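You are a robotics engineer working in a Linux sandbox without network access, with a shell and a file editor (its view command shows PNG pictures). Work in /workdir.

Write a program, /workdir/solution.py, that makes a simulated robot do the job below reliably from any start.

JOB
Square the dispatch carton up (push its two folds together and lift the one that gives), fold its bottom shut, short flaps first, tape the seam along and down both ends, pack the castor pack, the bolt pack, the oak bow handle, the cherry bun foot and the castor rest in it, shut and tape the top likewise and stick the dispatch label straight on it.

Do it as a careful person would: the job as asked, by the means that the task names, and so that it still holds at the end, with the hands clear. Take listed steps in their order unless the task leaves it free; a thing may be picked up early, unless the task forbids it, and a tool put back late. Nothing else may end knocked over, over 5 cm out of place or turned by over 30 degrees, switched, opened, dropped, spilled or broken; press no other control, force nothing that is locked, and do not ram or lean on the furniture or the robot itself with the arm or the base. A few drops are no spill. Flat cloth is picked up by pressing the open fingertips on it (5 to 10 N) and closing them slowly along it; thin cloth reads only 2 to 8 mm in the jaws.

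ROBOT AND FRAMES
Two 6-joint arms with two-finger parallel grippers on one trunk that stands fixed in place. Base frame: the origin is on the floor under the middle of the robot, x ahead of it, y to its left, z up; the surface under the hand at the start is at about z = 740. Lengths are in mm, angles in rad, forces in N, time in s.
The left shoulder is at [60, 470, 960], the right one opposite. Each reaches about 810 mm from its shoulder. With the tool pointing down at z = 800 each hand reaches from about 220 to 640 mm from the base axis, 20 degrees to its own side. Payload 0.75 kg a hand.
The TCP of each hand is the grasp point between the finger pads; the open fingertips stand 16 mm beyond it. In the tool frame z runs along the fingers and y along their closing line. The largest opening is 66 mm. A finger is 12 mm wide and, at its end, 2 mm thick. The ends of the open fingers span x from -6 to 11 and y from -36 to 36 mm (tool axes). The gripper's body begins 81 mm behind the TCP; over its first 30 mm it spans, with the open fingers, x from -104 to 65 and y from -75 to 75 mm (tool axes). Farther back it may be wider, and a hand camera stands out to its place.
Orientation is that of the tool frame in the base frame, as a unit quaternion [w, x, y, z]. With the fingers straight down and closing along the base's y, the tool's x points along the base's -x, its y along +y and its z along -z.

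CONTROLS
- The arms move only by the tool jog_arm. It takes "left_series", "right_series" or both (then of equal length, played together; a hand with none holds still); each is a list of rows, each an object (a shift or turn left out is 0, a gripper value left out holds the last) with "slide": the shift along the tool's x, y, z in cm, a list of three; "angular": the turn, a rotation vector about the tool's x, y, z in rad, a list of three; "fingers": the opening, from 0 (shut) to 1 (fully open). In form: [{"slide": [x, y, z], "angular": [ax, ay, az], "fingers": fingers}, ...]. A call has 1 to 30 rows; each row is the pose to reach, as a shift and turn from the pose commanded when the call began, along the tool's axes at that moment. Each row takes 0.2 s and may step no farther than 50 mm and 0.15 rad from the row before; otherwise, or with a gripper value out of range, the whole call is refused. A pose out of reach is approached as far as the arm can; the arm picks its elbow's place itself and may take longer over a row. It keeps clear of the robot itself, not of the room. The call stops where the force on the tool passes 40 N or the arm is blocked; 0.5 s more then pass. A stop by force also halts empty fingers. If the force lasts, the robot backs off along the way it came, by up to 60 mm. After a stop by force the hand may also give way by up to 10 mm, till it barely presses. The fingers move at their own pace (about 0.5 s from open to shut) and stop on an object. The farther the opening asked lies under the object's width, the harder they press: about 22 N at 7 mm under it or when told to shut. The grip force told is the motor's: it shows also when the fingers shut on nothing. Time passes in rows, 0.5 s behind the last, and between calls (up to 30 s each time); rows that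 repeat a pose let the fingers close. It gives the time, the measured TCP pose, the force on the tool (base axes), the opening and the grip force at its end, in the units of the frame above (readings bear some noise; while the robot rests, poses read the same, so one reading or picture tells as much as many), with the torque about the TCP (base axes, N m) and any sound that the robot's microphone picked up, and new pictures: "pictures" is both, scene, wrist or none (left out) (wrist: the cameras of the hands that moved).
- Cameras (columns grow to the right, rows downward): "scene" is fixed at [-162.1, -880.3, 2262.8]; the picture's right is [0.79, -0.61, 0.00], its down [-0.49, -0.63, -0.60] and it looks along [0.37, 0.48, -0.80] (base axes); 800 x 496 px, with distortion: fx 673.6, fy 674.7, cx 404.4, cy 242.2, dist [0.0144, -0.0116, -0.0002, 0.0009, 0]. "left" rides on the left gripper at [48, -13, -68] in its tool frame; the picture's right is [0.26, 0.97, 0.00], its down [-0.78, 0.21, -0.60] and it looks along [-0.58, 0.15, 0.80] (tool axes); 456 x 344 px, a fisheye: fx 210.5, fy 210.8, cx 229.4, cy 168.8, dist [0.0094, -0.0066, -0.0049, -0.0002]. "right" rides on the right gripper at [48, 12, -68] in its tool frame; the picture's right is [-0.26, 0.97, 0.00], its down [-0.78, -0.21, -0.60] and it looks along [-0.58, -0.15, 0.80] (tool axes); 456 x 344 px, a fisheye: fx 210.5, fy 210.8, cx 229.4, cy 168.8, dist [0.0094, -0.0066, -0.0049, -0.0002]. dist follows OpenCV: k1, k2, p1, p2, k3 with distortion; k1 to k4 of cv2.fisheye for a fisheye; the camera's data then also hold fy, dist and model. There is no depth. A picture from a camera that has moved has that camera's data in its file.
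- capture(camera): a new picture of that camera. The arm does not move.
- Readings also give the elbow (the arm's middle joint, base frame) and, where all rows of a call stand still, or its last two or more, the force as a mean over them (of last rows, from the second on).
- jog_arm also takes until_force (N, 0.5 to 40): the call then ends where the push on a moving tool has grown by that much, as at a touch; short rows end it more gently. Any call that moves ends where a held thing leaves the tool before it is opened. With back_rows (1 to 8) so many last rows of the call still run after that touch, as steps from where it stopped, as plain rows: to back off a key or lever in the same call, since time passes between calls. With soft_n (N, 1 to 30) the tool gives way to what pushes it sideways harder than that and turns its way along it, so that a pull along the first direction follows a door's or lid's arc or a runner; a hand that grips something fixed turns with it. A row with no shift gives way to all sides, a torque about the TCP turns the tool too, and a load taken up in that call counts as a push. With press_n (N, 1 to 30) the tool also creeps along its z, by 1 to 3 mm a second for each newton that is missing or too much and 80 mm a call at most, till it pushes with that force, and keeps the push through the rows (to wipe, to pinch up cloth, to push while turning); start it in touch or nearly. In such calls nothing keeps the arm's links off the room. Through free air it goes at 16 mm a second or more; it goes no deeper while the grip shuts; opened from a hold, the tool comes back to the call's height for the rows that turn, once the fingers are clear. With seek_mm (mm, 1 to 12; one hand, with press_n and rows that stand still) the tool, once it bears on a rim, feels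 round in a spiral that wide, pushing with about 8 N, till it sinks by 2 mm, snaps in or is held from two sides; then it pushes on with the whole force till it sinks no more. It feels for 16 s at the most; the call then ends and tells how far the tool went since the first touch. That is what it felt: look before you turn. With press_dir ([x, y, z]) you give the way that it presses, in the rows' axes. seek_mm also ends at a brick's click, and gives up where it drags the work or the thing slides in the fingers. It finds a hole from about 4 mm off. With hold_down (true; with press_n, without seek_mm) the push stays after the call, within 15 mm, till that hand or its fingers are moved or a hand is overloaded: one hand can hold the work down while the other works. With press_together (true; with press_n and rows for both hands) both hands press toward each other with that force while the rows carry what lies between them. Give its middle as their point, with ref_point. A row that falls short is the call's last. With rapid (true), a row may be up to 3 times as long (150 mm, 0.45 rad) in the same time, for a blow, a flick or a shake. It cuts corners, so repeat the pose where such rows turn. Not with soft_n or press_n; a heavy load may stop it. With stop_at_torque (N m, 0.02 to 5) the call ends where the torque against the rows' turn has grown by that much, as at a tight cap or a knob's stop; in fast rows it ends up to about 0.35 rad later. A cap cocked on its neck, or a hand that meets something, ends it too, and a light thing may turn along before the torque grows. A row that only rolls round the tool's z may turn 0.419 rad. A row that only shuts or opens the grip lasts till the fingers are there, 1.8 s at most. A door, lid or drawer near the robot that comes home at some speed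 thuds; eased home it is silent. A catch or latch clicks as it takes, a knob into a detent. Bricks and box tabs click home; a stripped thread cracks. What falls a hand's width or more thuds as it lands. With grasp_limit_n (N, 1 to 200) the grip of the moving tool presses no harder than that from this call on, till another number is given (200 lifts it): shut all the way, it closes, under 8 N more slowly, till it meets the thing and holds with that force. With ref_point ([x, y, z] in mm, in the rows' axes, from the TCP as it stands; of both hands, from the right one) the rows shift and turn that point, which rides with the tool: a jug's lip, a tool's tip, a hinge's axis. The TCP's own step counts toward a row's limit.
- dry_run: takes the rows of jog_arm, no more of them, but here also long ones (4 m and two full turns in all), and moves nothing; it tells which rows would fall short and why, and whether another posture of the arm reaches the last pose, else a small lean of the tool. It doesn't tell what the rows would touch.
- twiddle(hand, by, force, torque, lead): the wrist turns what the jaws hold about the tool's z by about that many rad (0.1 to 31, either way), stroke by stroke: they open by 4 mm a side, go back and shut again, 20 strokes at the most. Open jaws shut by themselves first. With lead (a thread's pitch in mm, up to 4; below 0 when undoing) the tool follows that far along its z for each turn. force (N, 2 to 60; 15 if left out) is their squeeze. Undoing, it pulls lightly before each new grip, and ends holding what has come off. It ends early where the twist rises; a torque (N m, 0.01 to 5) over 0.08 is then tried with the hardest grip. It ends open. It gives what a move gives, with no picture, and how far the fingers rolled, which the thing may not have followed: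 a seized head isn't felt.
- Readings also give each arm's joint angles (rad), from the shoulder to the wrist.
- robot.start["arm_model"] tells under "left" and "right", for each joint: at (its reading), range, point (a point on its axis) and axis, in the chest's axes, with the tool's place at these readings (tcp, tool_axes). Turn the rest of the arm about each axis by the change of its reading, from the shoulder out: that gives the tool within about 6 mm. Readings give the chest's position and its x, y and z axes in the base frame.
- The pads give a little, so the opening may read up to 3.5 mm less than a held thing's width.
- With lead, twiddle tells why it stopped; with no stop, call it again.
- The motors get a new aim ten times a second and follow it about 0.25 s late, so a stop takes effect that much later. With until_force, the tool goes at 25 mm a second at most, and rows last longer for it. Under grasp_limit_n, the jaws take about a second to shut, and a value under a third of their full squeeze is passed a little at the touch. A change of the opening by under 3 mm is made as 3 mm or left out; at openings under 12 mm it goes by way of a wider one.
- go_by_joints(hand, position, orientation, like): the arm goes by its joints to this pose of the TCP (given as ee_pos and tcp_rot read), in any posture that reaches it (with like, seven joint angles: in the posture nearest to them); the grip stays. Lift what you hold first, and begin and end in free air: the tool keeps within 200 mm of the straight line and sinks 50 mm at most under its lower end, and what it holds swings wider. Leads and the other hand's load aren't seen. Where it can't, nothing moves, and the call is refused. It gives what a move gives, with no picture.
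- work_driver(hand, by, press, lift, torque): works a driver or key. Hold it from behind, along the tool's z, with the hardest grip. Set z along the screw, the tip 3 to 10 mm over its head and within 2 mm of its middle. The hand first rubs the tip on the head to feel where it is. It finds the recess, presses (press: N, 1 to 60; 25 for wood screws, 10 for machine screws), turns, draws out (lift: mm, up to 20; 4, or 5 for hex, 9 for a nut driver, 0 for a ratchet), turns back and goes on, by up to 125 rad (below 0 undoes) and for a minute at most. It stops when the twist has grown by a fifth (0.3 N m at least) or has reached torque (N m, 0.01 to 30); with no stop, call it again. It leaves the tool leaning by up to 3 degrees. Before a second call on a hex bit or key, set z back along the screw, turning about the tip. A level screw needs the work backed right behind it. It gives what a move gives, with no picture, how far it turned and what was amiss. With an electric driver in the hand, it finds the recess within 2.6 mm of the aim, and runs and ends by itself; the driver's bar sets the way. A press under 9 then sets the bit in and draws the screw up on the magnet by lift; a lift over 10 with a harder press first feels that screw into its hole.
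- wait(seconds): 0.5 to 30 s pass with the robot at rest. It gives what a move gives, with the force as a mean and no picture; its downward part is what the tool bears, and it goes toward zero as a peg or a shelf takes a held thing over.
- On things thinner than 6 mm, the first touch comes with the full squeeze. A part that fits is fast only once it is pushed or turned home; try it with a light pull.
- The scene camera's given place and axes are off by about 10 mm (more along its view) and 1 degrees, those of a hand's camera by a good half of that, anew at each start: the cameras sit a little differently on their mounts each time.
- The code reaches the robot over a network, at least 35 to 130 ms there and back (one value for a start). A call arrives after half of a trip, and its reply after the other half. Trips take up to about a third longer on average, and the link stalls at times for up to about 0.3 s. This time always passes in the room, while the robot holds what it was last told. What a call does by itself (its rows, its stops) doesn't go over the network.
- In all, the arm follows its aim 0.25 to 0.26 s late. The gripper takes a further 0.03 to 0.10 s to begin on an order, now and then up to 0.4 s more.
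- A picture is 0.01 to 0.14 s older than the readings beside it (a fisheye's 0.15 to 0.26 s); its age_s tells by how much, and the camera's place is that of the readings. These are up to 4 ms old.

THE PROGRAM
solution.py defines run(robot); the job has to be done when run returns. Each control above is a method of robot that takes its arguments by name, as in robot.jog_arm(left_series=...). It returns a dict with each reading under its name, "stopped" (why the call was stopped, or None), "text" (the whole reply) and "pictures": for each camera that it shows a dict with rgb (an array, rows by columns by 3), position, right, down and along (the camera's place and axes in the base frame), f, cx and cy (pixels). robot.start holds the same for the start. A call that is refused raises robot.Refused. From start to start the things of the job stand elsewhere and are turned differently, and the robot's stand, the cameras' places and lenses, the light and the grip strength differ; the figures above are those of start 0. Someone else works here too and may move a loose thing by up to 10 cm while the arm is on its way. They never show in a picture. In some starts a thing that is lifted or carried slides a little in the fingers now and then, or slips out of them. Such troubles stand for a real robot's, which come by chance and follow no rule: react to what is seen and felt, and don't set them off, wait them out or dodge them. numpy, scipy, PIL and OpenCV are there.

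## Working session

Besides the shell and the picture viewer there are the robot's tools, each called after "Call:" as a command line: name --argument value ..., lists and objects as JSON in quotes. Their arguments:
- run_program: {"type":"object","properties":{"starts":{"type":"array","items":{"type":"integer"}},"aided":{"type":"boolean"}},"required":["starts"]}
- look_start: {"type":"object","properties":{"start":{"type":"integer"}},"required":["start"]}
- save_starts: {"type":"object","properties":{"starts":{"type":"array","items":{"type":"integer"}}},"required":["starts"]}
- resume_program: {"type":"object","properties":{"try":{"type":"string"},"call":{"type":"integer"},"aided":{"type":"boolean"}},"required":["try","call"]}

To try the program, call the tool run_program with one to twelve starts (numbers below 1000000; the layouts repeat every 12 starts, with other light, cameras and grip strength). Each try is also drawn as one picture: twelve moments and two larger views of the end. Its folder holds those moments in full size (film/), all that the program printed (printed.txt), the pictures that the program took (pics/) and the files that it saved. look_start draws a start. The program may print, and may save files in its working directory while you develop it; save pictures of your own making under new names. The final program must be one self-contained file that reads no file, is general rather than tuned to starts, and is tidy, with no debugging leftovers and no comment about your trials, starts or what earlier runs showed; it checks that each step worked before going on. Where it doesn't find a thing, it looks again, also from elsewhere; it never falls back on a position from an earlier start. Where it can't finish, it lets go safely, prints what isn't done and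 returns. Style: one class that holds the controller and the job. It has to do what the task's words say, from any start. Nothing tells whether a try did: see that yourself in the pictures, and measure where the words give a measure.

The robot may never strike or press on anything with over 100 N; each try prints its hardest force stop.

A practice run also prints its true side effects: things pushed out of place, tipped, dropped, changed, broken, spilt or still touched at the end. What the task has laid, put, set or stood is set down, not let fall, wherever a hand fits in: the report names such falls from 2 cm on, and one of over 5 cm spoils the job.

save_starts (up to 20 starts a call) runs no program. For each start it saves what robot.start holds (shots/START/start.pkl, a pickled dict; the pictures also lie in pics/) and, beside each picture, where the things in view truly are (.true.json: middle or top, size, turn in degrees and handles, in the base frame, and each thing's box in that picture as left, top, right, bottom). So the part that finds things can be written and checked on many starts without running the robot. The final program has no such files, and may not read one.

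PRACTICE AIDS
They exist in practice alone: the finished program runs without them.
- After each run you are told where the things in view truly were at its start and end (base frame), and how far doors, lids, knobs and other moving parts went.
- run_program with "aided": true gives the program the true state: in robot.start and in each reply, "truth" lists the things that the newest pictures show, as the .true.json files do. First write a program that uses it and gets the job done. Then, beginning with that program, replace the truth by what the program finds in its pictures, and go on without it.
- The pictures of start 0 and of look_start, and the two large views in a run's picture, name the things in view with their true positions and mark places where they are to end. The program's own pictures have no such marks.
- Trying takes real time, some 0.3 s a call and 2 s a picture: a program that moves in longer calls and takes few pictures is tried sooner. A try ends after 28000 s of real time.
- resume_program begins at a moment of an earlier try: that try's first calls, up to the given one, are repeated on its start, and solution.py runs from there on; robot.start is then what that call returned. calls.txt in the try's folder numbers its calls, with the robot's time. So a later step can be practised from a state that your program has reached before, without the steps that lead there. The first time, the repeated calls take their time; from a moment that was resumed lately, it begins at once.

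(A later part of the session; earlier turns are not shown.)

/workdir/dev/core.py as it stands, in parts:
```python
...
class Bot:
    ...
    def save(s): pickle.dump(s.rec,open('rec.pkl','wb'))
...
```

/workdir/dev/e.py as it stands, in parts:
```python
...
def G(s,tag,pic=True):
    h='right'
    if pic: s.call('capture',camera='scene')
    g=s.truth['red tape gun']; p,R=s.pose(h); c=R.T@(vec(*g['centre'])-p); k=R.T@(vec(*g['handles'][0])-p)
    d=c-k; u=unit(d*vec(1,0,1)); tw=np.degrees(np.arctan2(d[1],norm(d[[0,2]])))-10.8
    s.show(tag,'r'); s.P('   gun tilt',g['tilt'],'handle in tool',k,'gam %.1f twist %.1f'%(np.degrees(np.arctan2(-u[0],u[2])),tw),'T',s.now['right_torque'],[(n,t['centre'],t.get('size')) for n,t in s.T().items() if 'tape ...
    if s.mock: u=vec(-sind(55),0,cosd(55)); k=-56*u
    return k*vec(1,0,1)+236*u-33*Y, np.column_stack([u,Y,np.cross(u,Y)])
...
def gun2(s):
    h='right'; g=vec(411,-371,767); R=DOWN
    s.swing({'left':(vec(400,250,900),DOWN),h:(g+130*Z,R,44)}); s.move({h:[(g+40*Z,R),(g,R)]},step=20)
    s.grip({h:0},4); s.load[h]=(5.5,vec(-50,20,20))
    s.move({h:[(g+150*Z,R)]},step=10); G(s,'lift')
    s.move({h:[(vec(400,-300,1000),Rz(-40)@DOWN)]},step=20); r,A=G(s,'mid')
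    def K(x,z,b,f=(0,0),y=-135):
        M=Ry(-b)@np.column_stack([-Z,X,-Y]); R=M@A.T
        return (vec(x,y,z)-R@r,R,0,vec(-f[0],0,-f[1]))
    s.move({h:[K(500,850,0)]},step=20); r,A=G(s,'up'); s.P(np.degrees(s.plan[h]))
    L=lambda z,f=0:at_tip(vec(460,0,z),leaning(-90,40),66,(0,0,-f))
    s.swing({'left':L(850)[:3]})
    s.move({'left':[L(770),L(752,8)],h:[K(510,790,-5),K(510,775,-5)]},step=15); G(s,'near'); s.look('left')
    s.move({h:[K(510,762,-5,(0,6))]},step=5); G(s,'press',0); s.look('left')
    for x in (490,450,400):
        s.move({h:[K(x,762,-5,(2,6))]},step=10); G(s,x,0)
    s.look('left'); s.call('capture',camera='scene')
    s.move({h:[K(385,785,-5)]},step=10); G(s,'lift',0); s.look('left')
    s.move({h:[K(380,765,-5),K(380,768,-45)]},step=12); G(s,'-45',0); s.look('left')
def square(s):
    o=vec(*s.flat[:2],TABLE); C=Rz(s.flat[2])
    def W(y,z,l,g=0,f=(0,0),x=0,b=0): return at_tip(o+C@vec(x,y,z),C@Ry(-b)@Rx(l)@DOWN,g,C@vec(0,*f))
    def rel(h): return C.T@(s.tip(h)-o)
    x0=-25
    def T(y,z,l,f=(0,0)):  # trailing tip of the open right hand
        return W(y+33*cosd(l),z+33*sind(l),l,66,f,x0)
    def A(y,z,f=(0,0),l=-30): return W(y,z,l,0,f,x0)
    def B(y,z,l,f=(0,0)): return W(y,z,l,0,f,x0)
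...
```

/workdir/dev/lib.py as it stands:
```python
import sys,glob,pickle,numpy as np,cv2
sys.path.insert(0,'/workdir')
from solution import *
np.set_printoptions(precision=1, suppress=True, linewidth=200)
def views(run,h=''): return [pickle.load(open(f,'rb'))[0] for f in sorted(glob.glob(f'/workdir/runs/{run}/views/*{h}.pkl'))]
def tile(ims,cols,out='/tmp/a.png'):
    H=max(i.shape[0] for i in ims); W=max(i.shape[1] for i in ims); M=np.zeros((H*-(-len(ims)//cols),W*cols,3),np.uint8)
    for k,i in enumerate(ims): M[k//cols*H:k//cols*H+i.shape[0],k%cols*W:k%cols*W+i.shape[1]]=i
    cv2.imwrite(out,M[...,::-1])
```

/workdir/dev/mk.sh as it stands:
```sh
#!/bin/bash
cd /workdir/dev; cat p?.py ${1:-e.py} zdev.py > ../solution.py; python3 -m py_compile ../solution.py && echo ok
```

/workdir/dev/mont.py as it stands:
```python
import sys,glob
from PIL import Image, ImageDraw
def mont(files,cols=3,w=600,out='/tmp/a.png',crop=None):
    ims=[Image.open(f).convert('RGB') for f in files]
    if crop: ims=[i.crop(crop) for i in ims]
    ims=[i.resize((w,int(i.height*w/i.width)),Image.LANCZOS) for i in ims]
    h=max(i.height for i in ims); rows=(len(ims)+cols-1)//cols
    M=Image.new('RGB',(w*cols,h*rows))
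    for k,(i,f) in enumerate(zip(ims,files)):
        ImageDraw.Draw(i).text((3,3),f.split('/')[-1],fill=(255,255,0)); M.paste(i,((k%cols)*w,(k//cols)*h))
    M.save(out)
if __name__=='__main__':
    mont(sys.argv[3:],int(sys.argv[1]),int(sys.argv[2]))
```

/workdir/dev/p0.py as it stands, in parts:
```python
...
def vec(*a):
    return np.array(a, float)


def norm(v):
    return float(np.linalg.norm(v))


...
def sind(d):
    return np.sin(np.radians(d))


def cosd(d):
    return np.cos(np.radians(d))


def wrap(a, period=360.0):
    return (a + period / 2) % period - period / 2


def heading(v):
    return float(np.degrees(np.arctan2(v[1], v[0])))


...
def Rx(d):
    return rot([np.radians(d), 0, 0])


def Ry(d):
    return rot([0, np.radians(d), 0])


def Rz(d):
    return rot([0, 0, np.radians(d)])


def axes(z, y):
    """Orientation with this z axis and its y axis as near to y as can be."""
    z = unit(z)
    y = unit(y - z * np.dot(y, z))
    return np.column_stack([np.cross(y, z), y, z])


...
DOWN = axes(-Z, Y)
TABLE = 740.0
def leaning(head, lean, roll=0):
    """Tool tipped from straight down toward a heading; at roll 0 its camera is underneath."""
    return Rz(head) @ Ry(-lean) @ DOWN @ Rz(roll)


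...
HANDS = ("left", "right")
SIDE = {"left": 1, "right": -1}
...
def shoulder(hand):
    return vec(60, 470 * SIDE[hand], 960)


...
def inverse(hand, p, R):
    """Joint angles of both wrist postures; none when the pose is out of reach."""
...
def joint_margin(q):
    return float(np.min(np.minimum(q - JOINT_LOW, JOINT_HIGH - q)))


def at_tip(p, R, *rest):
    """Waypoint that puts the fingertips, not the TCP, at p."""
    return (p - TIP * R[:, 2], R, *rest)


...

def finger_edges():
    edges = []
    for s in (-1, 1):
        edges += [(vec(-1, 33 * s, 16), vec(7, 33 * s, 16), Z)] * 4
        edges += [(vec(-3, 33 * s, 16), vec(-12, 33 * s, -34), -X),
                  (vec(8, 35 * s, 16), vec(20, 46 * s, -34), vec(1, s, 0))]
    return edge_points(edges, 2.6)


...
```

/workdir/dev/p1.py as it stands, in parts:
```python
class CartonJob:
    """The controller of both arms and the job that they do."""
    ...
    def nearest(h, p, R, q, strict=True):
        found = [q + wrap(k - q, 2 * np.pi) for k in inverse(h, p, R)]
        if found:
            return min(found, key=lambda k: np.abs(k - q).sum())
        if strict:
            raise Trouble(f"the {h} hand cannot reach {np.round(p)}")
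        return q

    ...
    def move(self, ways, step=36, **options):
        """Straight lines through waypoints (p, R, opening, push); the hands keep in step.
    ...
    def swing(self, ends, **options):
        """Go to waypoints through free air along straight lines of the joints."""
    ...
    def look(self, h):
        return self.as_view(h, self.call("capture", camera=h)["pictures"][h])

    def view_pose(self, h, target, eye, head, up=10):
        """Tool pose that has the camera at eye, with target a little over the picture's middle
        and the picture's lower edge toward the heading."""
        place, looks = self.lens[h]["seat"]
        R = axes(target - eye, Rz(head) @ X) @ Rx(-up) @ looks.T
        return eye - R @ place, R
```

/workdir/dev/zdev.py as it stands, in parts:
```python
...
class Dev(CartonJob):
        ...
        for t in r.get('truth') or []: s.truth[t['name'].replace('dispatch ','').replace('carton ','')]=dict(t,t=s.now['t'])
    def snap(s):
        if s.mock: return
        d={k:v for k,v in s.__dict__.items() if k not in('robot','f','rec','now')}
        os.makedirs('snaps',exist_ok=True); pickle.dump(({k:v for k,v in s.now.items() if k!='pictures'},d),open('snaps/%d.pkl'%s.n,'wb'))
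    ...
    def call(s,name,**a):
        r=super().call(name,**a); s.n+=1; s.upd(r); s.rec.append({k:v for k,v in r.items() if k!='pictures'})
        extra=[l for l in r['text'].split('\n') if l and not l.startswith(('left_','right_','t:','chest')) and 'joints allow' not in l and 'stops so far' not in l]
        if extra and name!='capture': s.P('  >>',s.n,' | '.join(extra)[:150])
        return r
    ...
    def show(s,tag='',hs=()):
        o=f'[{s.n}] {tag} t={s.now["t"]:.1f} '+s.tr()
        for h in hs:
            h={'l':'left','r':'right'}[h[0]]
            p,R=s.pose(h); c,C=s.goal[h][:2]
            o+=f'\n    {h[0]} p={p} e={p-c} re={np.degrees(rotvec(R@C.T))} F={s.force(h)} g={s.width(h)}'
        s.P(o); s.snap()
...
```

View /tmp/a.png

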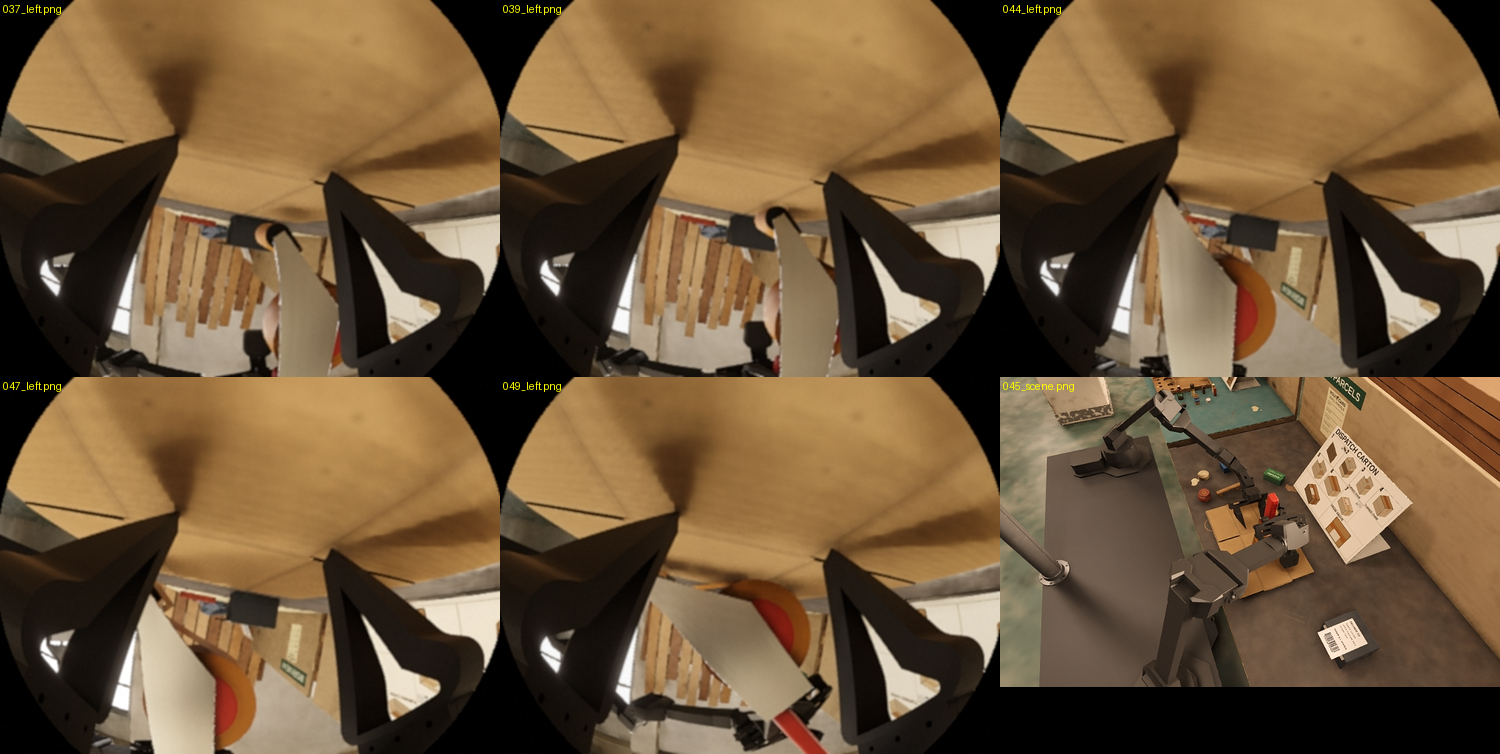

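```bash
cd /workdir; python3 - <<'E'
from PIL import Image
d='runs/025_start10/'
M=Image.new('RGB',(1400,800))
for k,n in enumerate((39,44,47,49)):
    M.paste(Image.open(d+f'pics/0{n}_left.png').crop((115,130,315,230)).rotate(180).resize((700,350),Image.BICUBIC),(k%2*700,k//2*350))
M.crop((0,0,1400,700)).save('/tmp/a.png')
E
cat runs/025_start10/printed.txt | head; python3 - <<'E'
import pickle
for r in pickle.load(open('/workdir/runs/025_start10/rec.pkl','rb'))[-14:]:
    print([t['name'] for t in r.get('truth',[]) if 'tape' in t['name']], [k for k in r if not k.startswith(('left','right'))])
E
```

```text
['red tape gun'] ['stopped', 'text', 't', 'chest position', 'chest axes', 'truth', 'cmd']
['red tape gun'] ['stopped', 'text', 'taken', 'truth']
['red tape gun'] ['stopped', 'text', 'taken', 'truth']
['red tape gun'] ['stopped', 'text', 't', 'chest position', 'chest axes', 'truth', 'cmd']
['red tape gun'] ['stopped', 'text', 'taken', 'truth']
['red tape gun'] ['stopped', 'text', 't', 'chest position', 'chest axes', 'truth', 'cmd']
['red tape gun'] ['stopped', 'text', 't', 'chest position', 'chest axes', 'truth', 'cmd']
['red tape gun'] ['stopped', 'text', 't', 'chest position', 'chest axes', 'truth', 'cmd']
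['red tape gun'] ['stopped', 'text', 'taken', 'truth']
['red tape gun'] ['stopped', 'text', 'taken', 'truth']
['red tape gun'] ['stopped', 'text', 't', 'chest position', 'chest axes', 'truth', 'cmd']
['red tape gun'] ['stopped', 'text', 'taken', 'truth']
['red tape gun'] ['stopped', 'text', 't', 'chest position', 'chest axes', 'truth', 'cmd']
['red tape gun'] ['stopped', 'text', 'taken', 'truth']
```

View /tmp/a.png

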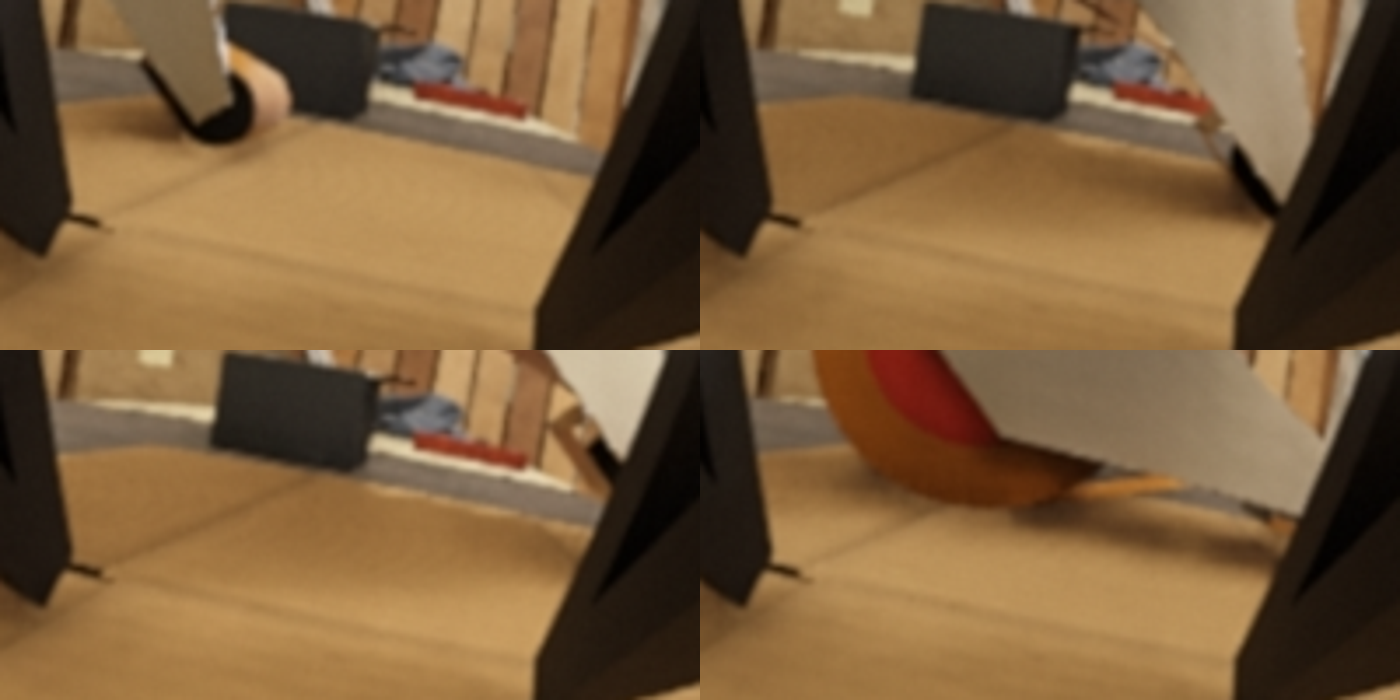

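```bash
cd /workdir; python3 dev/mont.py 2 700 runs/003_start10/pics/016_right.png runs/002_start9/film/11*.png; ls pics runs/002_start9 start0/pics
```

```text
pics:

runs/002_start9:
pics

start0/pics:
000_left.json
000_left.png
000_right.json
000_right.png
000_scene.json
000_scene.pngTraceback (most recent call last):
  File "/workdir/dev/mont.py", line 13, in <module>
    mont(sys.argv[3:],int(sys.argv[1]),int(sys.argv[2]))
    ~~~~^^^^^^^^^^^^^^^^^^^^^^^^^^^^^^^^^^^^^^^^^^^^^^^^
  File "/workdir/dev/mont.py", line 4, in mont
    ims=[Image.open(f).convert('RGB') for f in files]
         ~~~~~~~~~~^^^
    fp = builtins.open(filename, "rb")
FileNotFoundError: [Errno 2] No such file or directory: 'runs/002_start9/film/11*.png'
```

View /tmp/a.png

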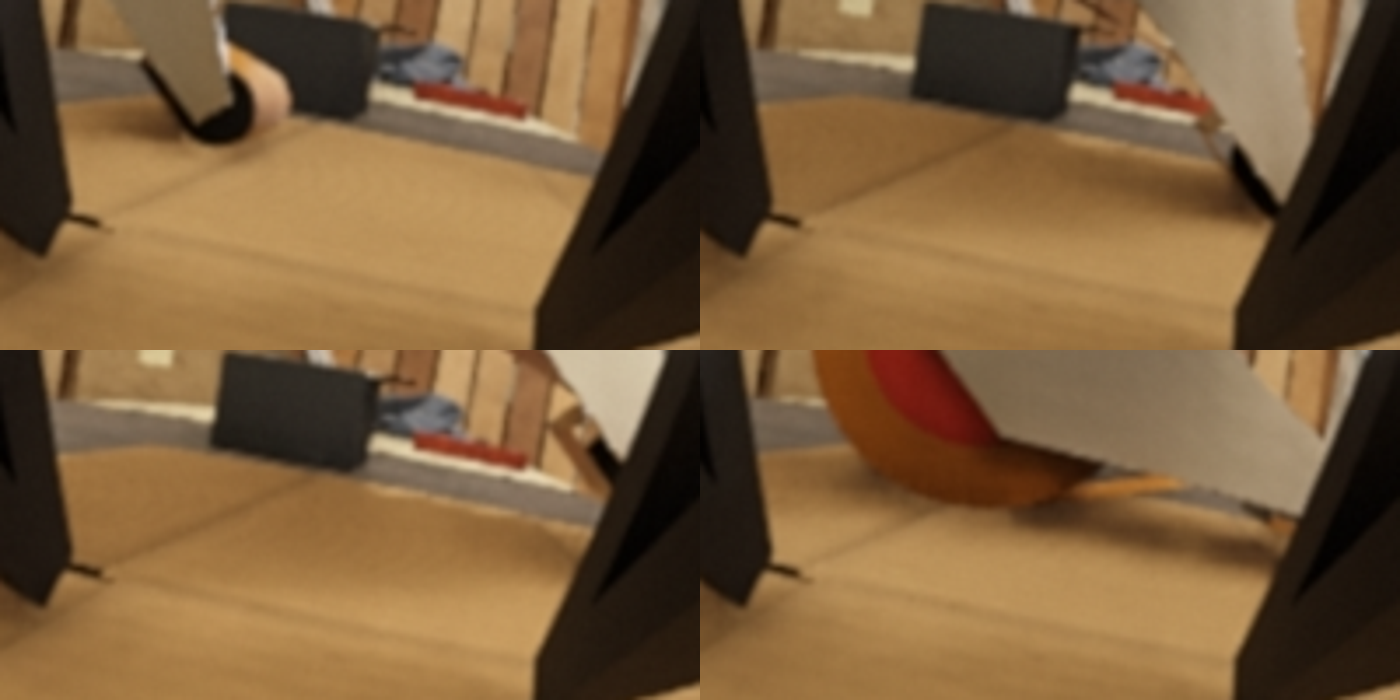

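```bash
cd /workdir; python3 dev/mont.py 1 900 runs/003_start10/pics/016_right.png
```

```text
(no output)
```

View /tmp/a.png

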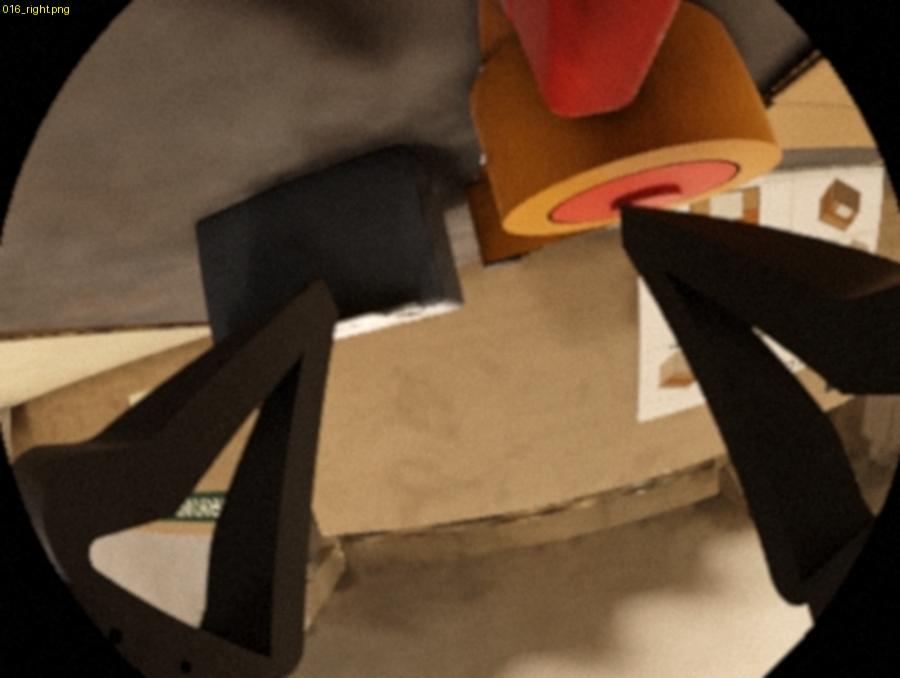

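```bash
cd /workdir; cat > /tmp/k.py <<'E'
import sys; sys.path.insert(0,'/workdir/dev')
from lib import *
def path(c,hd,top):
    d=Rz(hd)@X; c=vec(*c,740+top)
    P=[(c-132*d-60*Z,-5),(c-132*d,-5),(c-120*d+12*Z,0),(c+12*Z,20),(c+120*d+12*Z,50),(c+132*d,58),(c+132*d-60*Z,60),(c+140*d-60*Z,25)]
    return [(p,Rz(hd-180)@Ry(-b)@np.column_stack([-Z,X,-Y])) for p,b in P]
for gam,roll in ((50,0),(50,180),(85,0),(85,180)):
  u=vec(-sind(gam),0,cosd(gam)); A=np.column_stack([u,Y,np.cross(u,Y)]); r=180*u-33*Y
  A=Rz(roll)@A; r=Rz(roll)@r
  print('gam',gam,'roll',roll)
  for hd in (120,135,150,165,180):
    out=''
    for c in ((380,-140),(380,-80),(380,-20),(420,-140),(420,-80),(420,-20)):
      reach=999; jm=9
      for top in (190,108):
        best=-9
        for k in (0,1):
          q=None; m=9
          for p,M in path(c,hd,top):
            R=M@A.T; t=p-R@r; reach=min(reach,605-norm(t-200*R[:,2]-shoulder('right')))
            s=inverse('right',t,R)
            if not s: continue
            q=s[k] if q is None else CartonJob.nearest('right',t,R,q); m=min(m,joint_margin(q))
          best=max(best,m)
        jm=min(jm,best)
      out+=f' {c}:{reach:4.0f}/{np.degrees(jm):3.0f}'
    print(hd,out)
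E
python3 /tmp/k.py
```

```text
gam 50 roll 0
120  (380, -140):   4/-73 (380, -80): -54/-62 (380, -20):-113/  5 (420, -140):   2/-70 (420, -80): -55/-62 (420, -20):-114/-52
135  (380, -140):  88/-75 (380, -80):  31/-69 (380, -20): -26/-60 (420, -140):  91/-72 (420, -80):  34/-65 (420, -20): -24/-57
150  (380, -140): 102/-77 (380, -80):  86/-71 (380, -20):  65/-63 (420, -140):  69/-75 (420, -80):  54/-67 (420, -20):  34/-59
165  (380, -140):  49/-68 (380, -80):  31/-64 (380, -20):   8/-72 (420, -140):  15/-69 (420, -80):  -2/-65 (420, -20): -23/-74
180  (380, -140):  -2/ 23 (380, -80): -22/-157 (380, -20): -47/-70 (420, -140): -36/ 15 (420, -80): -55/ 18 (420, -20): -79/-146
gam 50 roll 180
120  (380, -140):   4/  7 (380, -80): -54/ 31 (380, -20):-113/ 12 (420, -140):   2/  7 (420, -80): -55/ 30 (420, -20):-114/  8
135  (380, -140):  88/ 27 (380, -80):  31/ 16 (380, -20): -26/ 15 (420, -140):  91/ 28 (420, -80):  34/ 16 (420, -20): -24/ 16
150  (380, -140): 102/ 41 (380, -80):  86/ 33 (380, -20):  65/ 24 (420, -140):  69/ 42 (420, -80):  54/ 34 (420, -20):  34/ 25
165  (380, -140):  49/ 40 (380, -80):  31/ 36 (380, -20):   8/ 29 (420, -140):  15/ 32 (420, -80):  -2/ 28 (420, -20): -23/ 16
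180  (380, -140):  -2/ 20 (380, -80): -22/ -8 (380, -20): -47/ 22 (420, -140): -36/ 15 (420, -80): -55/ 18 (420, -20): -79/  2
gam 85 roll 0
120  (380, -140): 119/-86 (380, -80):  61/-90 (380, -20):   2/ -5 (420, -140): 117/-84 (420, -80):  59/-89 (420, -20):  -0/ -6
135  (380, -140): 203/-74 (380, -80): 144/-78 (380, -20):  86/-83 (420, -140): 203/-69 (420, -80): 145/-74 (420, -20):  86/-81
150  (380, -140): 188/-58 (380, -80): 174/-60 (380, -20): 153/-63 (420, -140): 151/-50 (420, -80): 139/-53 (420, -20): 119/-58
165  (380, -140): 123/-35 (380, -80): 108/-35 (380, -20):  87/-37 (420, -140):  86/-20 (420, -80):  72/-23 (420, -20):  52/-27
180  (380, -140):  61/  5 (380, -80):  43/  1 (380, -20):  20/ -2 (420, -140):  24/ 16 (420, -80):   7/ 12 (420, -20): -14/  3
gam 85 roll 180
120  (380, -140): 119/ 23 (380, -80):  61/ 13 (380, -20):   2/ -5 (420, -140): 117/ 23 (420, -80):  59/ 13 (420, -20):  -0/ -6
135  (380, -140): 203/ 33 (380, -80): 144/ 27 (380, -20):  86/ 18 (420, -140): 203/ 33 (420, -80): 145/ 27 (420, -20):  86/ 18
150  (380, -140): 188/ 33 (380, -80): 174/ 37 (380, -20): 153/ 30 (420, -140): 151/ 35 (420, -80): 139/ 37 (420, -20): 119/ 30
165  (380, -140): 123/ 25 (380, -80): 108/ 33 (380, -20):  87/ 29 (420, -140):  86/ 25 (420, -80):  72/ 26 (420, -20):  52/ 23
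180  (380, -140):  61/ 11 (380, -80):  43/ 21 (380, -20):  20/ 15 (420, -140):  24/ 14 (420, -80):   7/ 12 (420, -20): -14/  3
```

```bash
cd /workdir
cat > dev/p3.py <<'E'
    # ------------------------------------------------------------ handling the carton

    def both(self, *ways, **options):
        """Move through waypoints that are each given for the same hands."""
        return self.move({h: [w[h] for w in ways] for h in ways[0]}, **options)

    def on_ends(self, centre, B, spot, spin, tilt, force=0, out=0, up=0, opening=50):
        """Both hands at a spot (across, up) of the end walls of a carton with axes B."""
        a, b, c = B.T
        under = c * cosd(spin)
        ways = {}
        for h in HANDS:
            inward = -SIDE[h] * a
            R = axes(inward, np.cross(inward, under)) @ Ry(tilt * cosd(spin) ** 0)
            tip = centre - inward * (LENGTH / 2 + out) + spot[0] * b + spot[1] * c + up * Z
            ways[h] = at_tip(tip, R, opening, force * inward)
        return ways

    def stand_up(self, centre, head):
        """Take the lying tube by its end walls and stand it on its top flaps."""
        def hands(k, rise, **how):
            p = centre + k * (vec(*BENCH[:2], TABLE + REACH) - centre) + rise * Z
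            B = Rz(head + k * wrap(BENCH[2] - head)) @ Rx(90 + 90 * k)
            return self.on_ends(p, B, (45, 0), 0, 25 * max(0, 2 * k - 1), **how)

        self.swing({h: w[:3] for h, w in hands(0, 0, out=45, up=70).items()})
        self.both(hands(0, 0, out=25))
        self.both(hands(0, 0), hands(0, 0, force=7), step=10)
        self.show('squeeze', 'lr')
        self.both(hands(0, 40, force=7), *[hands(k, 75 - 55 * k * k, force=7) for k in np.linspace(0, 1, 9)], step=25)
        self.show('turned', 'lr')
        self.both(hands(1, -1, force=7), step=8)
        self.show('down', 'lr')
        self.both(hands(1, -1), hands(1, 0, out=20), hands(1, 0, out=40, up=30), step=15)

    # ------------------------------------------------------------ flaps

    def finger(self, point, head, lean, opening=0, push=(0, 0, 0), roll=0):
        """Fingertips at a point of the standing carton's frame (along, across, up)."""
        S = Rz(self.box[2])
        return at_tip(vec(*self.box[:2], TABLE) + S @ vec(*point), S @ leaning(head, lean, roll),
                      opening, S @ vec(*push))

    def fold_short_flaps(self, rim):
        def at(angle, out=0, up=0):
            along = LENGTH / 2 - BOARD - 55 * sind(angle) + 4 * cosd(angle) + out
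            high = rim - 4 + 55 * cosd(angle) + 4 * sind(angle) + up
            lean = np.interp(angle, [0, 90, 135], [60, 40, 27])
            return {h: self.finger((SIDE[h] * along, 0, high), 90 + 90 * SIDE[h], lean) for h in HANDS}

        self.both(at(0, 25, 0))
        self.both(*[at(a) for a in range(0, 91, 15)], step=15)
        self.show('90', 'lr')
        self.both(*[at(a) for a in range(100, 131, 10)], step=15)
        self.call("wait", seconds=8)
        self.show('130', 'lr')
        self.both(at(110), at(90, 0, 10), at(90, 90, 100), step=25)

    def fold_long_flaps(self, rim):
        def at(angle, out=0, up=0):
            across = WIDTH / 2 - BOARD - 50 * sind(angle) + 4 * cosd(angle) + out
            high = rim + 50 * cosd(angle) + 4 * sind(angle) + up
            lean = np.interp(angle, [0, 90], [60, 45])
            return {h: self.finger((0, -SIDE[h] * across, high), 90 * SIDE[h], lean) for h in HANDS}

        self.swing({h: w[:3] for h, w in at(0, 60, 60).items()})
        self.both(at(0, 20))
        self.both(*[at(a) for a in range(0, 91, 15)], at(90, 0, -6), step=15)
        self.show('long', 'lr')
        self.call("wait", seconds=20)
        self.both(at(70), at(45), at(30, 30, 30), step=20)

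E
python3 - <<'E'
s=open('dev/p0.py').read()
s=s.replace('''def finger_edges():''','''LENGTH, WIDTH, HEIGHT, FLAP, BOARD = 240.0, 170.0, 101.0, 85.0, 3.5
REACH = 136.0                       # from the walls' middle to the edge of a straight flap
BENCH = vec(390, -80, 135)          # x, y and heading of the seam where both arms work best


def finger_edges():''')
open('dev/p0.py','w').write(s)
s=open('dev/e.py').read()
a=s.index("    s.swing({'left':(vec(400,250,900),DOWN),h:(g+130*Z,R,44)})"); b=s.index("def square(s)")
s=s[:a]+'''    r,A=G(s,'again')
    def K(x,z,b,f=(0,0),y=-135):
        M=Ry(-b)@np.column_stack([-Z,X,-Y]); R=M@A.T
        return (vec(x,y,z)-R@r,R,0,vec(-f[0],0,-f[1]))
    s.move({h:[K(500,790,30),K(500,775,30)]},step=20)
    s.move({h:[K(500,762,30,(0,15))]},step=5); G(s,'press',0); s.look('left')
    for x in (480,430):
        s.move({h:[K(x,762,30,(2,15))]},step=10); G(s,x,0)
    s.move({h:[K(420,790,30)]},step=10); G(s,'lift',0); s.look('left')
    s.move({'left':[(s.goal['left'][0]+100*Z,s.goal['left'][1])]})
    s.swing({'left':s.view_pose('left',vec(760,40,880),vec(570,50,960),180,0)}); s.look('left')
    s.swing({'left':s.view_pose('left',vec(460,-135,750),vec(470,0,900),90,0)}); s.look('left')
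def square(s):
    c=s.truth['carton']; p=vec(*c['centre'])+85*Z+(vec(*s.flat[:2],0)-vec(491,16,0))
    s.move({'right':[(s.goal['right'][0]+vec(0,-80,30),s.goal['right'][1])]})
    s.stand_up(p+Rz(c['yaw']+90)@vec(0,10,0),c['yaw']+180); s.call('capture',camera='scene'); s.show('stood'); s.P(s.truebox())
    s.box=s.truebox(); s.fold_short_flaps(187); s.call('capture',camera='scene'); s.show('short'); s.P(s.truebox())
    s.box=s.truebox(); s.fold_long_flaps(187); s.call('capture',camera='scene'); s.show('long'); s.P(s.truebox())
'''
open('dev/e.py','w').write(s)
s=open('dev/zdev.py').read()
s=s.replace("    def snap(s):",'''    def truebox(s):
        if s.mock: return BENCH.copy()
        T=s.T(); c=vec(*T['carton']['centre'][:2]); a=Rz(T['carton']['yaw'])@X; hd=BENCH[2]+wrap(heading(a)-BENCH[2],180); n=(Rz(hd)@Y)[:2]
        w=[vec(*T[k]['centre'][:2]) for k in('left wall','right wall','back wall') if k in T]
        n=n*np.sign((w[0]-c)@n); m=c+83.25*n
        if 'back wall' in T: m=(c+T['back wall']['centre'][:2])/2
        return vec(*(m+s.gauge),hd)
    gauge=vec(0,0)
    def snap(s):''')
open('dev/zdev.py','w').write(s)
E
dev/mk.sh; python3 dev/mock.py runs/026_start3 36;  python3 dev/mock.py runs/025_start10 38; python3 -c "
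import pickle;print(pickle.load(open('runs/026_start3/snaps/36.pkl','rb'))[1]['flat'])"
```

```text
ok
real 0 s, sim 129 s
Traceback (most recent call last):
  File "/workdir/solution.py", line 794, in run
    try: exp(s)
         ~~~^^^
  File "/workdir/solution.py", line 682, in exp
    (gun2 if abs(s.flat[2])<5 else square)(s)
    ~~~~~~~~~~~~~~~~~~~~~~~~~~~~~~~~~~~~~~^^^
  File "/workdir/solution.py", line 725, in gun2
    s.swing({'left':s.view_pose('left',vec(760,40,880),vec(570,50,960),180,0)}); s.look('left')
    ~~~~~~~^^^^^^^^^^^^^^^^^^^^^^^^^^^^^^^^^^^^^^^^^^^^^^^^^^^^^^^^^^^^^^^^^^^^
  File "/workdir/solution.py", line 435, in swing
    qs = {h: self.posture(h, w[0], w[1]) for h, w in ends.items()}
             ~~~~~~~~~~~~^^^^^^^^^^^^^^^
  File "/workdir/solution.py", line 429, in posture
    raise Trouble(f"the {h} hand cannot reach {np.round(p)}")
solution.Trouble: the left hand cannot reach [647.  46. 928.]

real 0 s, sim 55 s

[490.96277199  15.43476746 -21.28341309]
```

```bash
cd /workdir; sed -i "s/vec(570,50,960),180,0/vec(560,110,930),-20,0/; s/vec(470,0,900),90,0/vec(470,0,900),-90,0/" dev/e.py; dev/mk.sh; python3 dev/mock.py runs/025_start10 38
```

```text
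ok
Traceback (most recent call last):
  File "/workdir/solution.py", line 794, in run
    try: exp(s)
         ~~~^^^
  File "/workdir/solution.py", line 682, in exp
    (gun2 if abs(s.flat[2])<5 else square)(s)
    ~~~~~~~~~~~~~~~~~~~~~~~~~~~~~~~~~~~~~~^^^
  File "/workdir/solution.py", line 726, in gun2
    s.swing({'left':s.view_pose('left',vec(460,-135,750),vec(470,0,900),-90,0)}); s.look('left')
    ~~~~~~~^^^^^^^^^^^^^^^^^^^^^^^^^^^^^^^^^^^^^^^^^^^^^^^^^^^^^^^^^^^^^^^^^^^^^
  File "/workdir/solution.py", line 435, in swing
    qs = {h: self.posture(h, w[0], w[1]) for h, w in ends.items()}
             ~~~~~~~~~~~~^^^^^^^^^^^^^^^
  File "/workdir/solution.py", line 429, in posture
    raise Trouble(f"the {h} hand cannot reach {np.round(p)}")
solution.Trouble: the left hand cannot reach [466. -55. 837.]

real 0 s, sim 58 s
```

```bash
cd /workdir; sed -i "s/vec(470,0,900),-90,0/vec(430,60,900),-80,20/" dev/e.py; dev/mk.sh; python3 dev/mock.py runs/025_start10 38
```

```text
ok
real 0 s, sim 60 s
```

Call:
resume_program --try "025_start10" --call 38 --aided true

```text
start 10: the program ran to its end; ended at 61 s after 13 calls; force stops 0; side effects: spares gun is still touched; picture: runs/027_start10/film.png
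truly, at the start (base frame, mm): dispatch carton middle [440.0, 40.0, 742.0], turned -90.0 degrees; castor pack middle [640.0, 226.0, 757.0], turned 125.0 degrees; dispatch carton inside top [395.0, 40.0, 828.0], turned -90.0 degrees; bolt pack middle [482.0, 369.0, 755.0], turned -172.0 degrees; oak bow handle middle [429.0, 223.0, 755.0], turned -171.0 degrees; cherry bun foot middle [325.0, 225.0, 759.0], turned -90.0 degrees; castor rest middle [356.0, 353.0, 749.0], turned -173.0 degrees; dispatch label middle [525.0, -490.0, 815.0], turned -90.0 degrees; dispatch carton back bottom flap middle [346.0, -130.0, 752.0], turned to 0.0 degrees (shut 90.0, open 0.0); dispatch carton right bottom flap middle [350.0, -165.0, 745.0], turned to -0.0 degrees (shut 90.0, open 0.0); dispatch carton front bottom flap middle [346.0, 40.0, 742.0], turned to 0.0 degrees (shut 90.0, open 0.0); dispatch carton left bottom flap middle [350.0, 75.0, 749.0], turned to 0.0 degrees (shut 90.0, open 0.0); dispatch carton back wall middle [440.0, -130.0, 752.0], turned to 178.0 degrees (shut 90.0, open 0.0); dispatch carton right wall middle [440.0, -165.0, 745.0], turned to 2.0 degrees (shut 90.0, open 0.0); dispatch carton left wall middle [440.0, 75.0, 749.0], turned to 2.0 degrees (shut 90.0, open 0.0); dispatch carton back top flap middle [534.0, -130.0, 752.0], turned to 0.0 degrees (shut 90.0, open 0.0)
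truly, at the end (base frame, mm): castor pack middle [640.0, 226.0, 757.0], turned 125.0 degrees; dispatch carton inside top [397.0, 37.0, 828.0], turned -90.0 degrees; bolt pack middle [482.0, 369.0, 755.0], turned -172.0 degrees; oak bow handle middle [429.0, 223.0, 755.0], turned -171.0 degrees; cherry bun foot middle [325.0, 225.0, 759.0], turned -90.0 degrees; castor rest middle [356.0, 353.0, 749.0], turned -173.0 degrees; dispatch label middle [525.0, -490.0, 815.0], turned -90.0 degrees; red tape gun middle [394.0, -133.0, 941.0], turned 2.0 degrees; dispatch carton left wall middle [441.0, 72.0, 749.0], turned to 2.0 degrees (shut 90.0, open 0.0); dispatch carton front top flap middle [535.0, 37.0, 742.0], turned to 0.1 degrees (shut 90.0, open 0.0); dispatch carton front bottom flap middle [348.0, 36.0, 742.0], turned to 0.1 degrees (shut 90.0, open 0.0); dispatch carton back wall middle [442.0, -133.0, 752.0], turned to 178.0 degrees (shut 90.0, open 0.0); dispatch carton left top flap middle [531.0, 72.0, 748.0], turned to 0.2 degrees (shut 90.0, open 0.0); dispatch carton left bottom flap middle [351.0, 72.0, 749.0], turned to 0.0 degrees (shut 90.0, open 0.0); dispatch carton back top flap middle [536.0, -133.0, 751.0], turned to 0.4 degrees (shut 90.0, open 0.0); dispatch carton back bottom flap middle [349.0, -134.0, 752.0], turned to 0.0 degrees (shut 90.0, open 0.0)
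truly, parts that move: dispatch carton back bottom flap turns from 90 (shut) to 0 (open) degrees: 0 at the start, 0 to 0 on the way, 0 at the end; dispatch carton right bottom flap turns from 90 (shut) to 0 (open) degrees: -0 at the start, -0 to -0 on the way, -0 at the end; dispatch carton front bottom flap turns from 90 (shut) to 0 (open) degrees: 0 at the start, 0 to 0.1 on the way, 0.1 at the end; dispatch carton left bottom flap turns from 90 (shut) to 0 (open) degrees: 0 at the start, 0 to 0 on the way, 0 at the end; dispatch carton back wall turns from 90 (shut) to 0 (open) degrees: 178 at the start, 178 to 178 on the way, 178 at the end; dispatch carton right wall turns from 90 (shut) to 0 (open) degrees: 2 at the start, 2 to 2 on the way, 2 at the end; dispatch carton left wall turns from 90 (shut) to 0 (open) degrees: 2 at the start, 2 to 2 on the way, 2 at the end; dispatch carton back top flap turns from 90 (shut) to 0 (open) degrees: 0 at the start, 0 to 0.4 on the way, 0.4 at the end
```

Call:
resume_program --try "026_start3" --call 36 --aided true

```text
start 3: the program ran to its end; ended at 129 s after 3 calls; force stops 0; side effects: none; picture: runs/028_start3/film.png
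truly, at the start (base frame, mm): dispatch carton middle [491.0, 16.0, 742.0], turned -111.0 degrees; castor pack middle [646.0, 286.0, 757.0], turned -155.0 degrees; dispatch carton inside top [449.0, 32.0, 828.0], turned -111.0 degrees; bolt pack middle [469.0, 292.0, 755.0], turned 47.0 degrees; oak bow handle middle [533.0, 409.0, 755.0], turned 169.0 degrees; cherry bun foot middle [372.0, 220.0, 759.0], turned -95.0 degrees; castor rest middle [377.0, 318.0, 749.0], turned 26.0 degrees; dispatch label middle [580.0, -527.0, 815.0], turned -94.0 degrees; dispatch carton back bottom flap middle [342.0, -108.0, 752.0], turned to 0.0 degrees (shut 90.0, open 0.0); dispatch carton back wall middle [429.0, -142.0, 752.0], turned to 178.0 degrees (shut 90.0, open 0.0); dispatch carton front bottom flap middle [403.0, 50.0, 742.0], turned to 0.0 degrees (shut 90.0, open 0.0); dispatch carton back top flap middle [517.0, -176.0, 752.0], turned to 0.0 degrees (shut 90.0, open 0.0); dispatch carton left bottom flap middle [420.0, 81.0, 749.0], turned to 0.0 degrees (shut 90.0, open 0.0); dispatch carton left wall middle [503.0, 49.0, 749.0], turned to 2.0 degrees (shut 90.0, open 0.0); dispatch carton front top flap middle [578.0, -18.0, 742.0], turned to 0.0 degrees (shut 90.0, open 0.0); dispatch carton left top flap middle [587.0, 16.0, 749.0], turned to 0.0 degrees (shut 90.0, open 0.0)
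truly, at the end (base frame, mm): dispatch carton middle [427.0, -129.0, 742.0], turned -115.0 degrees; castor pack middle [646.0, 286.0, 757.0], turned -155.0 degrees; bolt pack middle [469.0, 292.0, 755.0], turned 47.0 degrees; oak bow handle middle [533.0, 409.0, 755.0], turned 169.0 degrees; cherry bun foot middle [372.0, 220.0, 759.0], turned -95.0 degrees; castor rest middle [377.0, 318.0, 749.0], turned 26.0 degrees; dispatch label middle [580.0, -527.0, 815.0], turned -94.0 degrees; dispatch carton right wall middle [379.0, -235.0, 829.0], turned to 93.8 degrees (shut 90.0, open 0.0); dispatch carton right top flap middle [461.0, -272.0, 828.0], turned to 0.0 degrees (shut 90.0, open 0.0); dispatch carton right bottom flap middle [297.0, -197.0, 828.0], turned to 0.0 degrees (shut 90.0, open 0.0); dispatch carton left wall middle [480.0, -13.0, 828.0], turned to 93.8 degrees (shut 90.0, open 0.0); dispatch carton left top flap middle [562.0, -50.0, 828.0], turned to -0.0 degrees (shut 90.0, open 0.0); dispatch carton left bottom flap middle [398.0, 24.0, 828.0], turned to -0.0 degrees (shut 90.0, open 0.0); dispatch carton back wall middle [432.0, -119.0, 915.0], turned to 86.2 degrees (shut 90.0, open 0.0); dispatch carton back top flap middle [517.0, -158.0, 915.0], turned to 0.0 degrees (shut 90.0, open 0.0); dispatch carton back bottom flap middle [346.0, -80.0, 915.0], turned to 0.0 degrees (shut 90.0, open 0.0)
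truly, parts that move: dispatch carton back bottom flap turns from 90 (shut) to 0 (open) degrees: 0 at the start, 0 to 0 on the way, 0 at the end; dispatch carton back wall turns from 90 (shut) to 0 (open) degrees: 178 at the start, 45 to 178 on the way, 86.2 at the end; dispatch carton front bottom flap turns from 90 (shut) to 0 (open) degrees: 0 at the start, 0 to 0.3 on the way, 0.3 at the end; dispatch carton back top flap turns from 90 (shut) to 0 (open) degrees: 0 at the start, 0 to 0 on the way, 0 at the end; dispatch carton left bottom flap turns from 90 (shut) to 0 (open) degrees: 0 at the start, 0 to 0 on the way, -0 at the end; dispatch carton left wall turns from 90 (shut) to 0 (open) degrees: 2 at the start, 2 to 135 on the way, 93.8 at the end; dispatch carton front top flap turns from 90 (shut) to 0 (open) degrees: 0 at the start, 0 to 0 on the way, 0 at the end; dispatch carton left top flap turns from 90 (shut) to 0 (open) degrees: 0 at the start, 0 to 0 on the way, -0 at the end
```

```bash
cd /workdir; cat $(dev/L 2)/log.txt $(dev/L)/log.txt
```

```text
resumed 38 2.1
[39] again t=46.3 a=2 
    r p=[ 433.7 -138.   967.8] e=[-0.7  0.8 -2.4] re=[-0.2  0.   0.1] F=[ 3.1  1.7 -4.8] g=21.8
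   gun tilt 88 handle in tool [ 40.3  -1.1 -30.3] gam 52.1 twist -0.4 T [0.06, 0.02, -0.05] []
[41] press t=50.3 a=2 
    r p=[ 433.1 -135.8  938.2] e=[-2.7  0.1 -1. ] re=[-0.7 -0.8  0.9] F=[-0.6 -0.1 10. ] g=22.0
   gun tilt 89 handle in tool [ 41.9   0.1 -29.2] gam 52.8 twist 0.8 T [0.05, -0.57, 0.0] []
[43] 480 t=51.4 a=2 
    r p=[ 412.9 -136.5  933.8] e=[-2.9 -0.6 -5.4] re=[-1.1 -0.8  1.1] F=[2.5 1.2 4.7] g=22.8
   gun tilt 89 handle in tool [ 41.6  -3.2 -29.6] gam 52.1 twist 4.3 T [0.09, -0.67, 0.03] []
[44] 430 t=53.0 a=2 
    r p=[ 361.7 -138.   933.8] e=[-4.1 -2.1 -5.4] re=[-1.1 -0.5  1.3] F=[3.5 1.  3.6] g=22.8
   gun tilt 90 handle in tool [ 41.3  -3.2 -29.9] gam 51.6 twist 4.5 T [0.11, -0.56, 0.03] []
[45] lift t=54.2 a=2 
    r p=[ 356.  -137.   965.5] e=[ 0.2 -1.1 -1.7] re=[-0.3  0.  -0.2] F=[ 0.3  0.  -6. ] g=21.8
   gun tilt 91 handle in tool [ 41.7  -0.3 -30.4] gam 51.1 twist 0.4 T [0.02, 0.21, -0.05] []
real 20 s, sim 61 s
resumed 36 0.4
c['yaw']+90)@vec(0,10,0),c['yaw']+180); s.call('capture',camera='scene'); s.show('stood'); s.P(s.truebox())
    ~~~~~~~~~~^^^^^^^^^^^^^^^^^^^^^^^^^^^^^^^^^^^^^^^^^^^^
  File "solution.py", line 629, in stand_up
    self.both(hands(0, 0), hands(0, 0, force=7), step=10)
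    ~~~~~~~~~^^^^^^^^^^^^^^^^^^^^^^^^^^^^^^^^^^^^^^^^^^^^
  File "solution.py", line 606, in both
    return self.move({h: [w[h] for w in ways] for h in ways[0]}, **options)
           ~~~~~~~~~^^^^^^^^^^^^^^^^^^^^^^^^^^^^^^^^^^^^^^^^^^^^^^^^^^^^^^^
  File "solution.py", line 423, in move
    return self.play(paths, **options)
           ~~~~~~~~~^^^^^^^^^^^^^^^^^^
  File "solution.py", line 789, in play
    ok=super().play(*a,**k)
  File "solution.py", line 371, in play
    raise Trouble(f"the {h} arm cannot turn far enough at {np.round(way[0])}")
<run_path>.Trouble: the left arm cannot turn far enough at [492.  10. 872.]

real 6 s, sim 129 s
```

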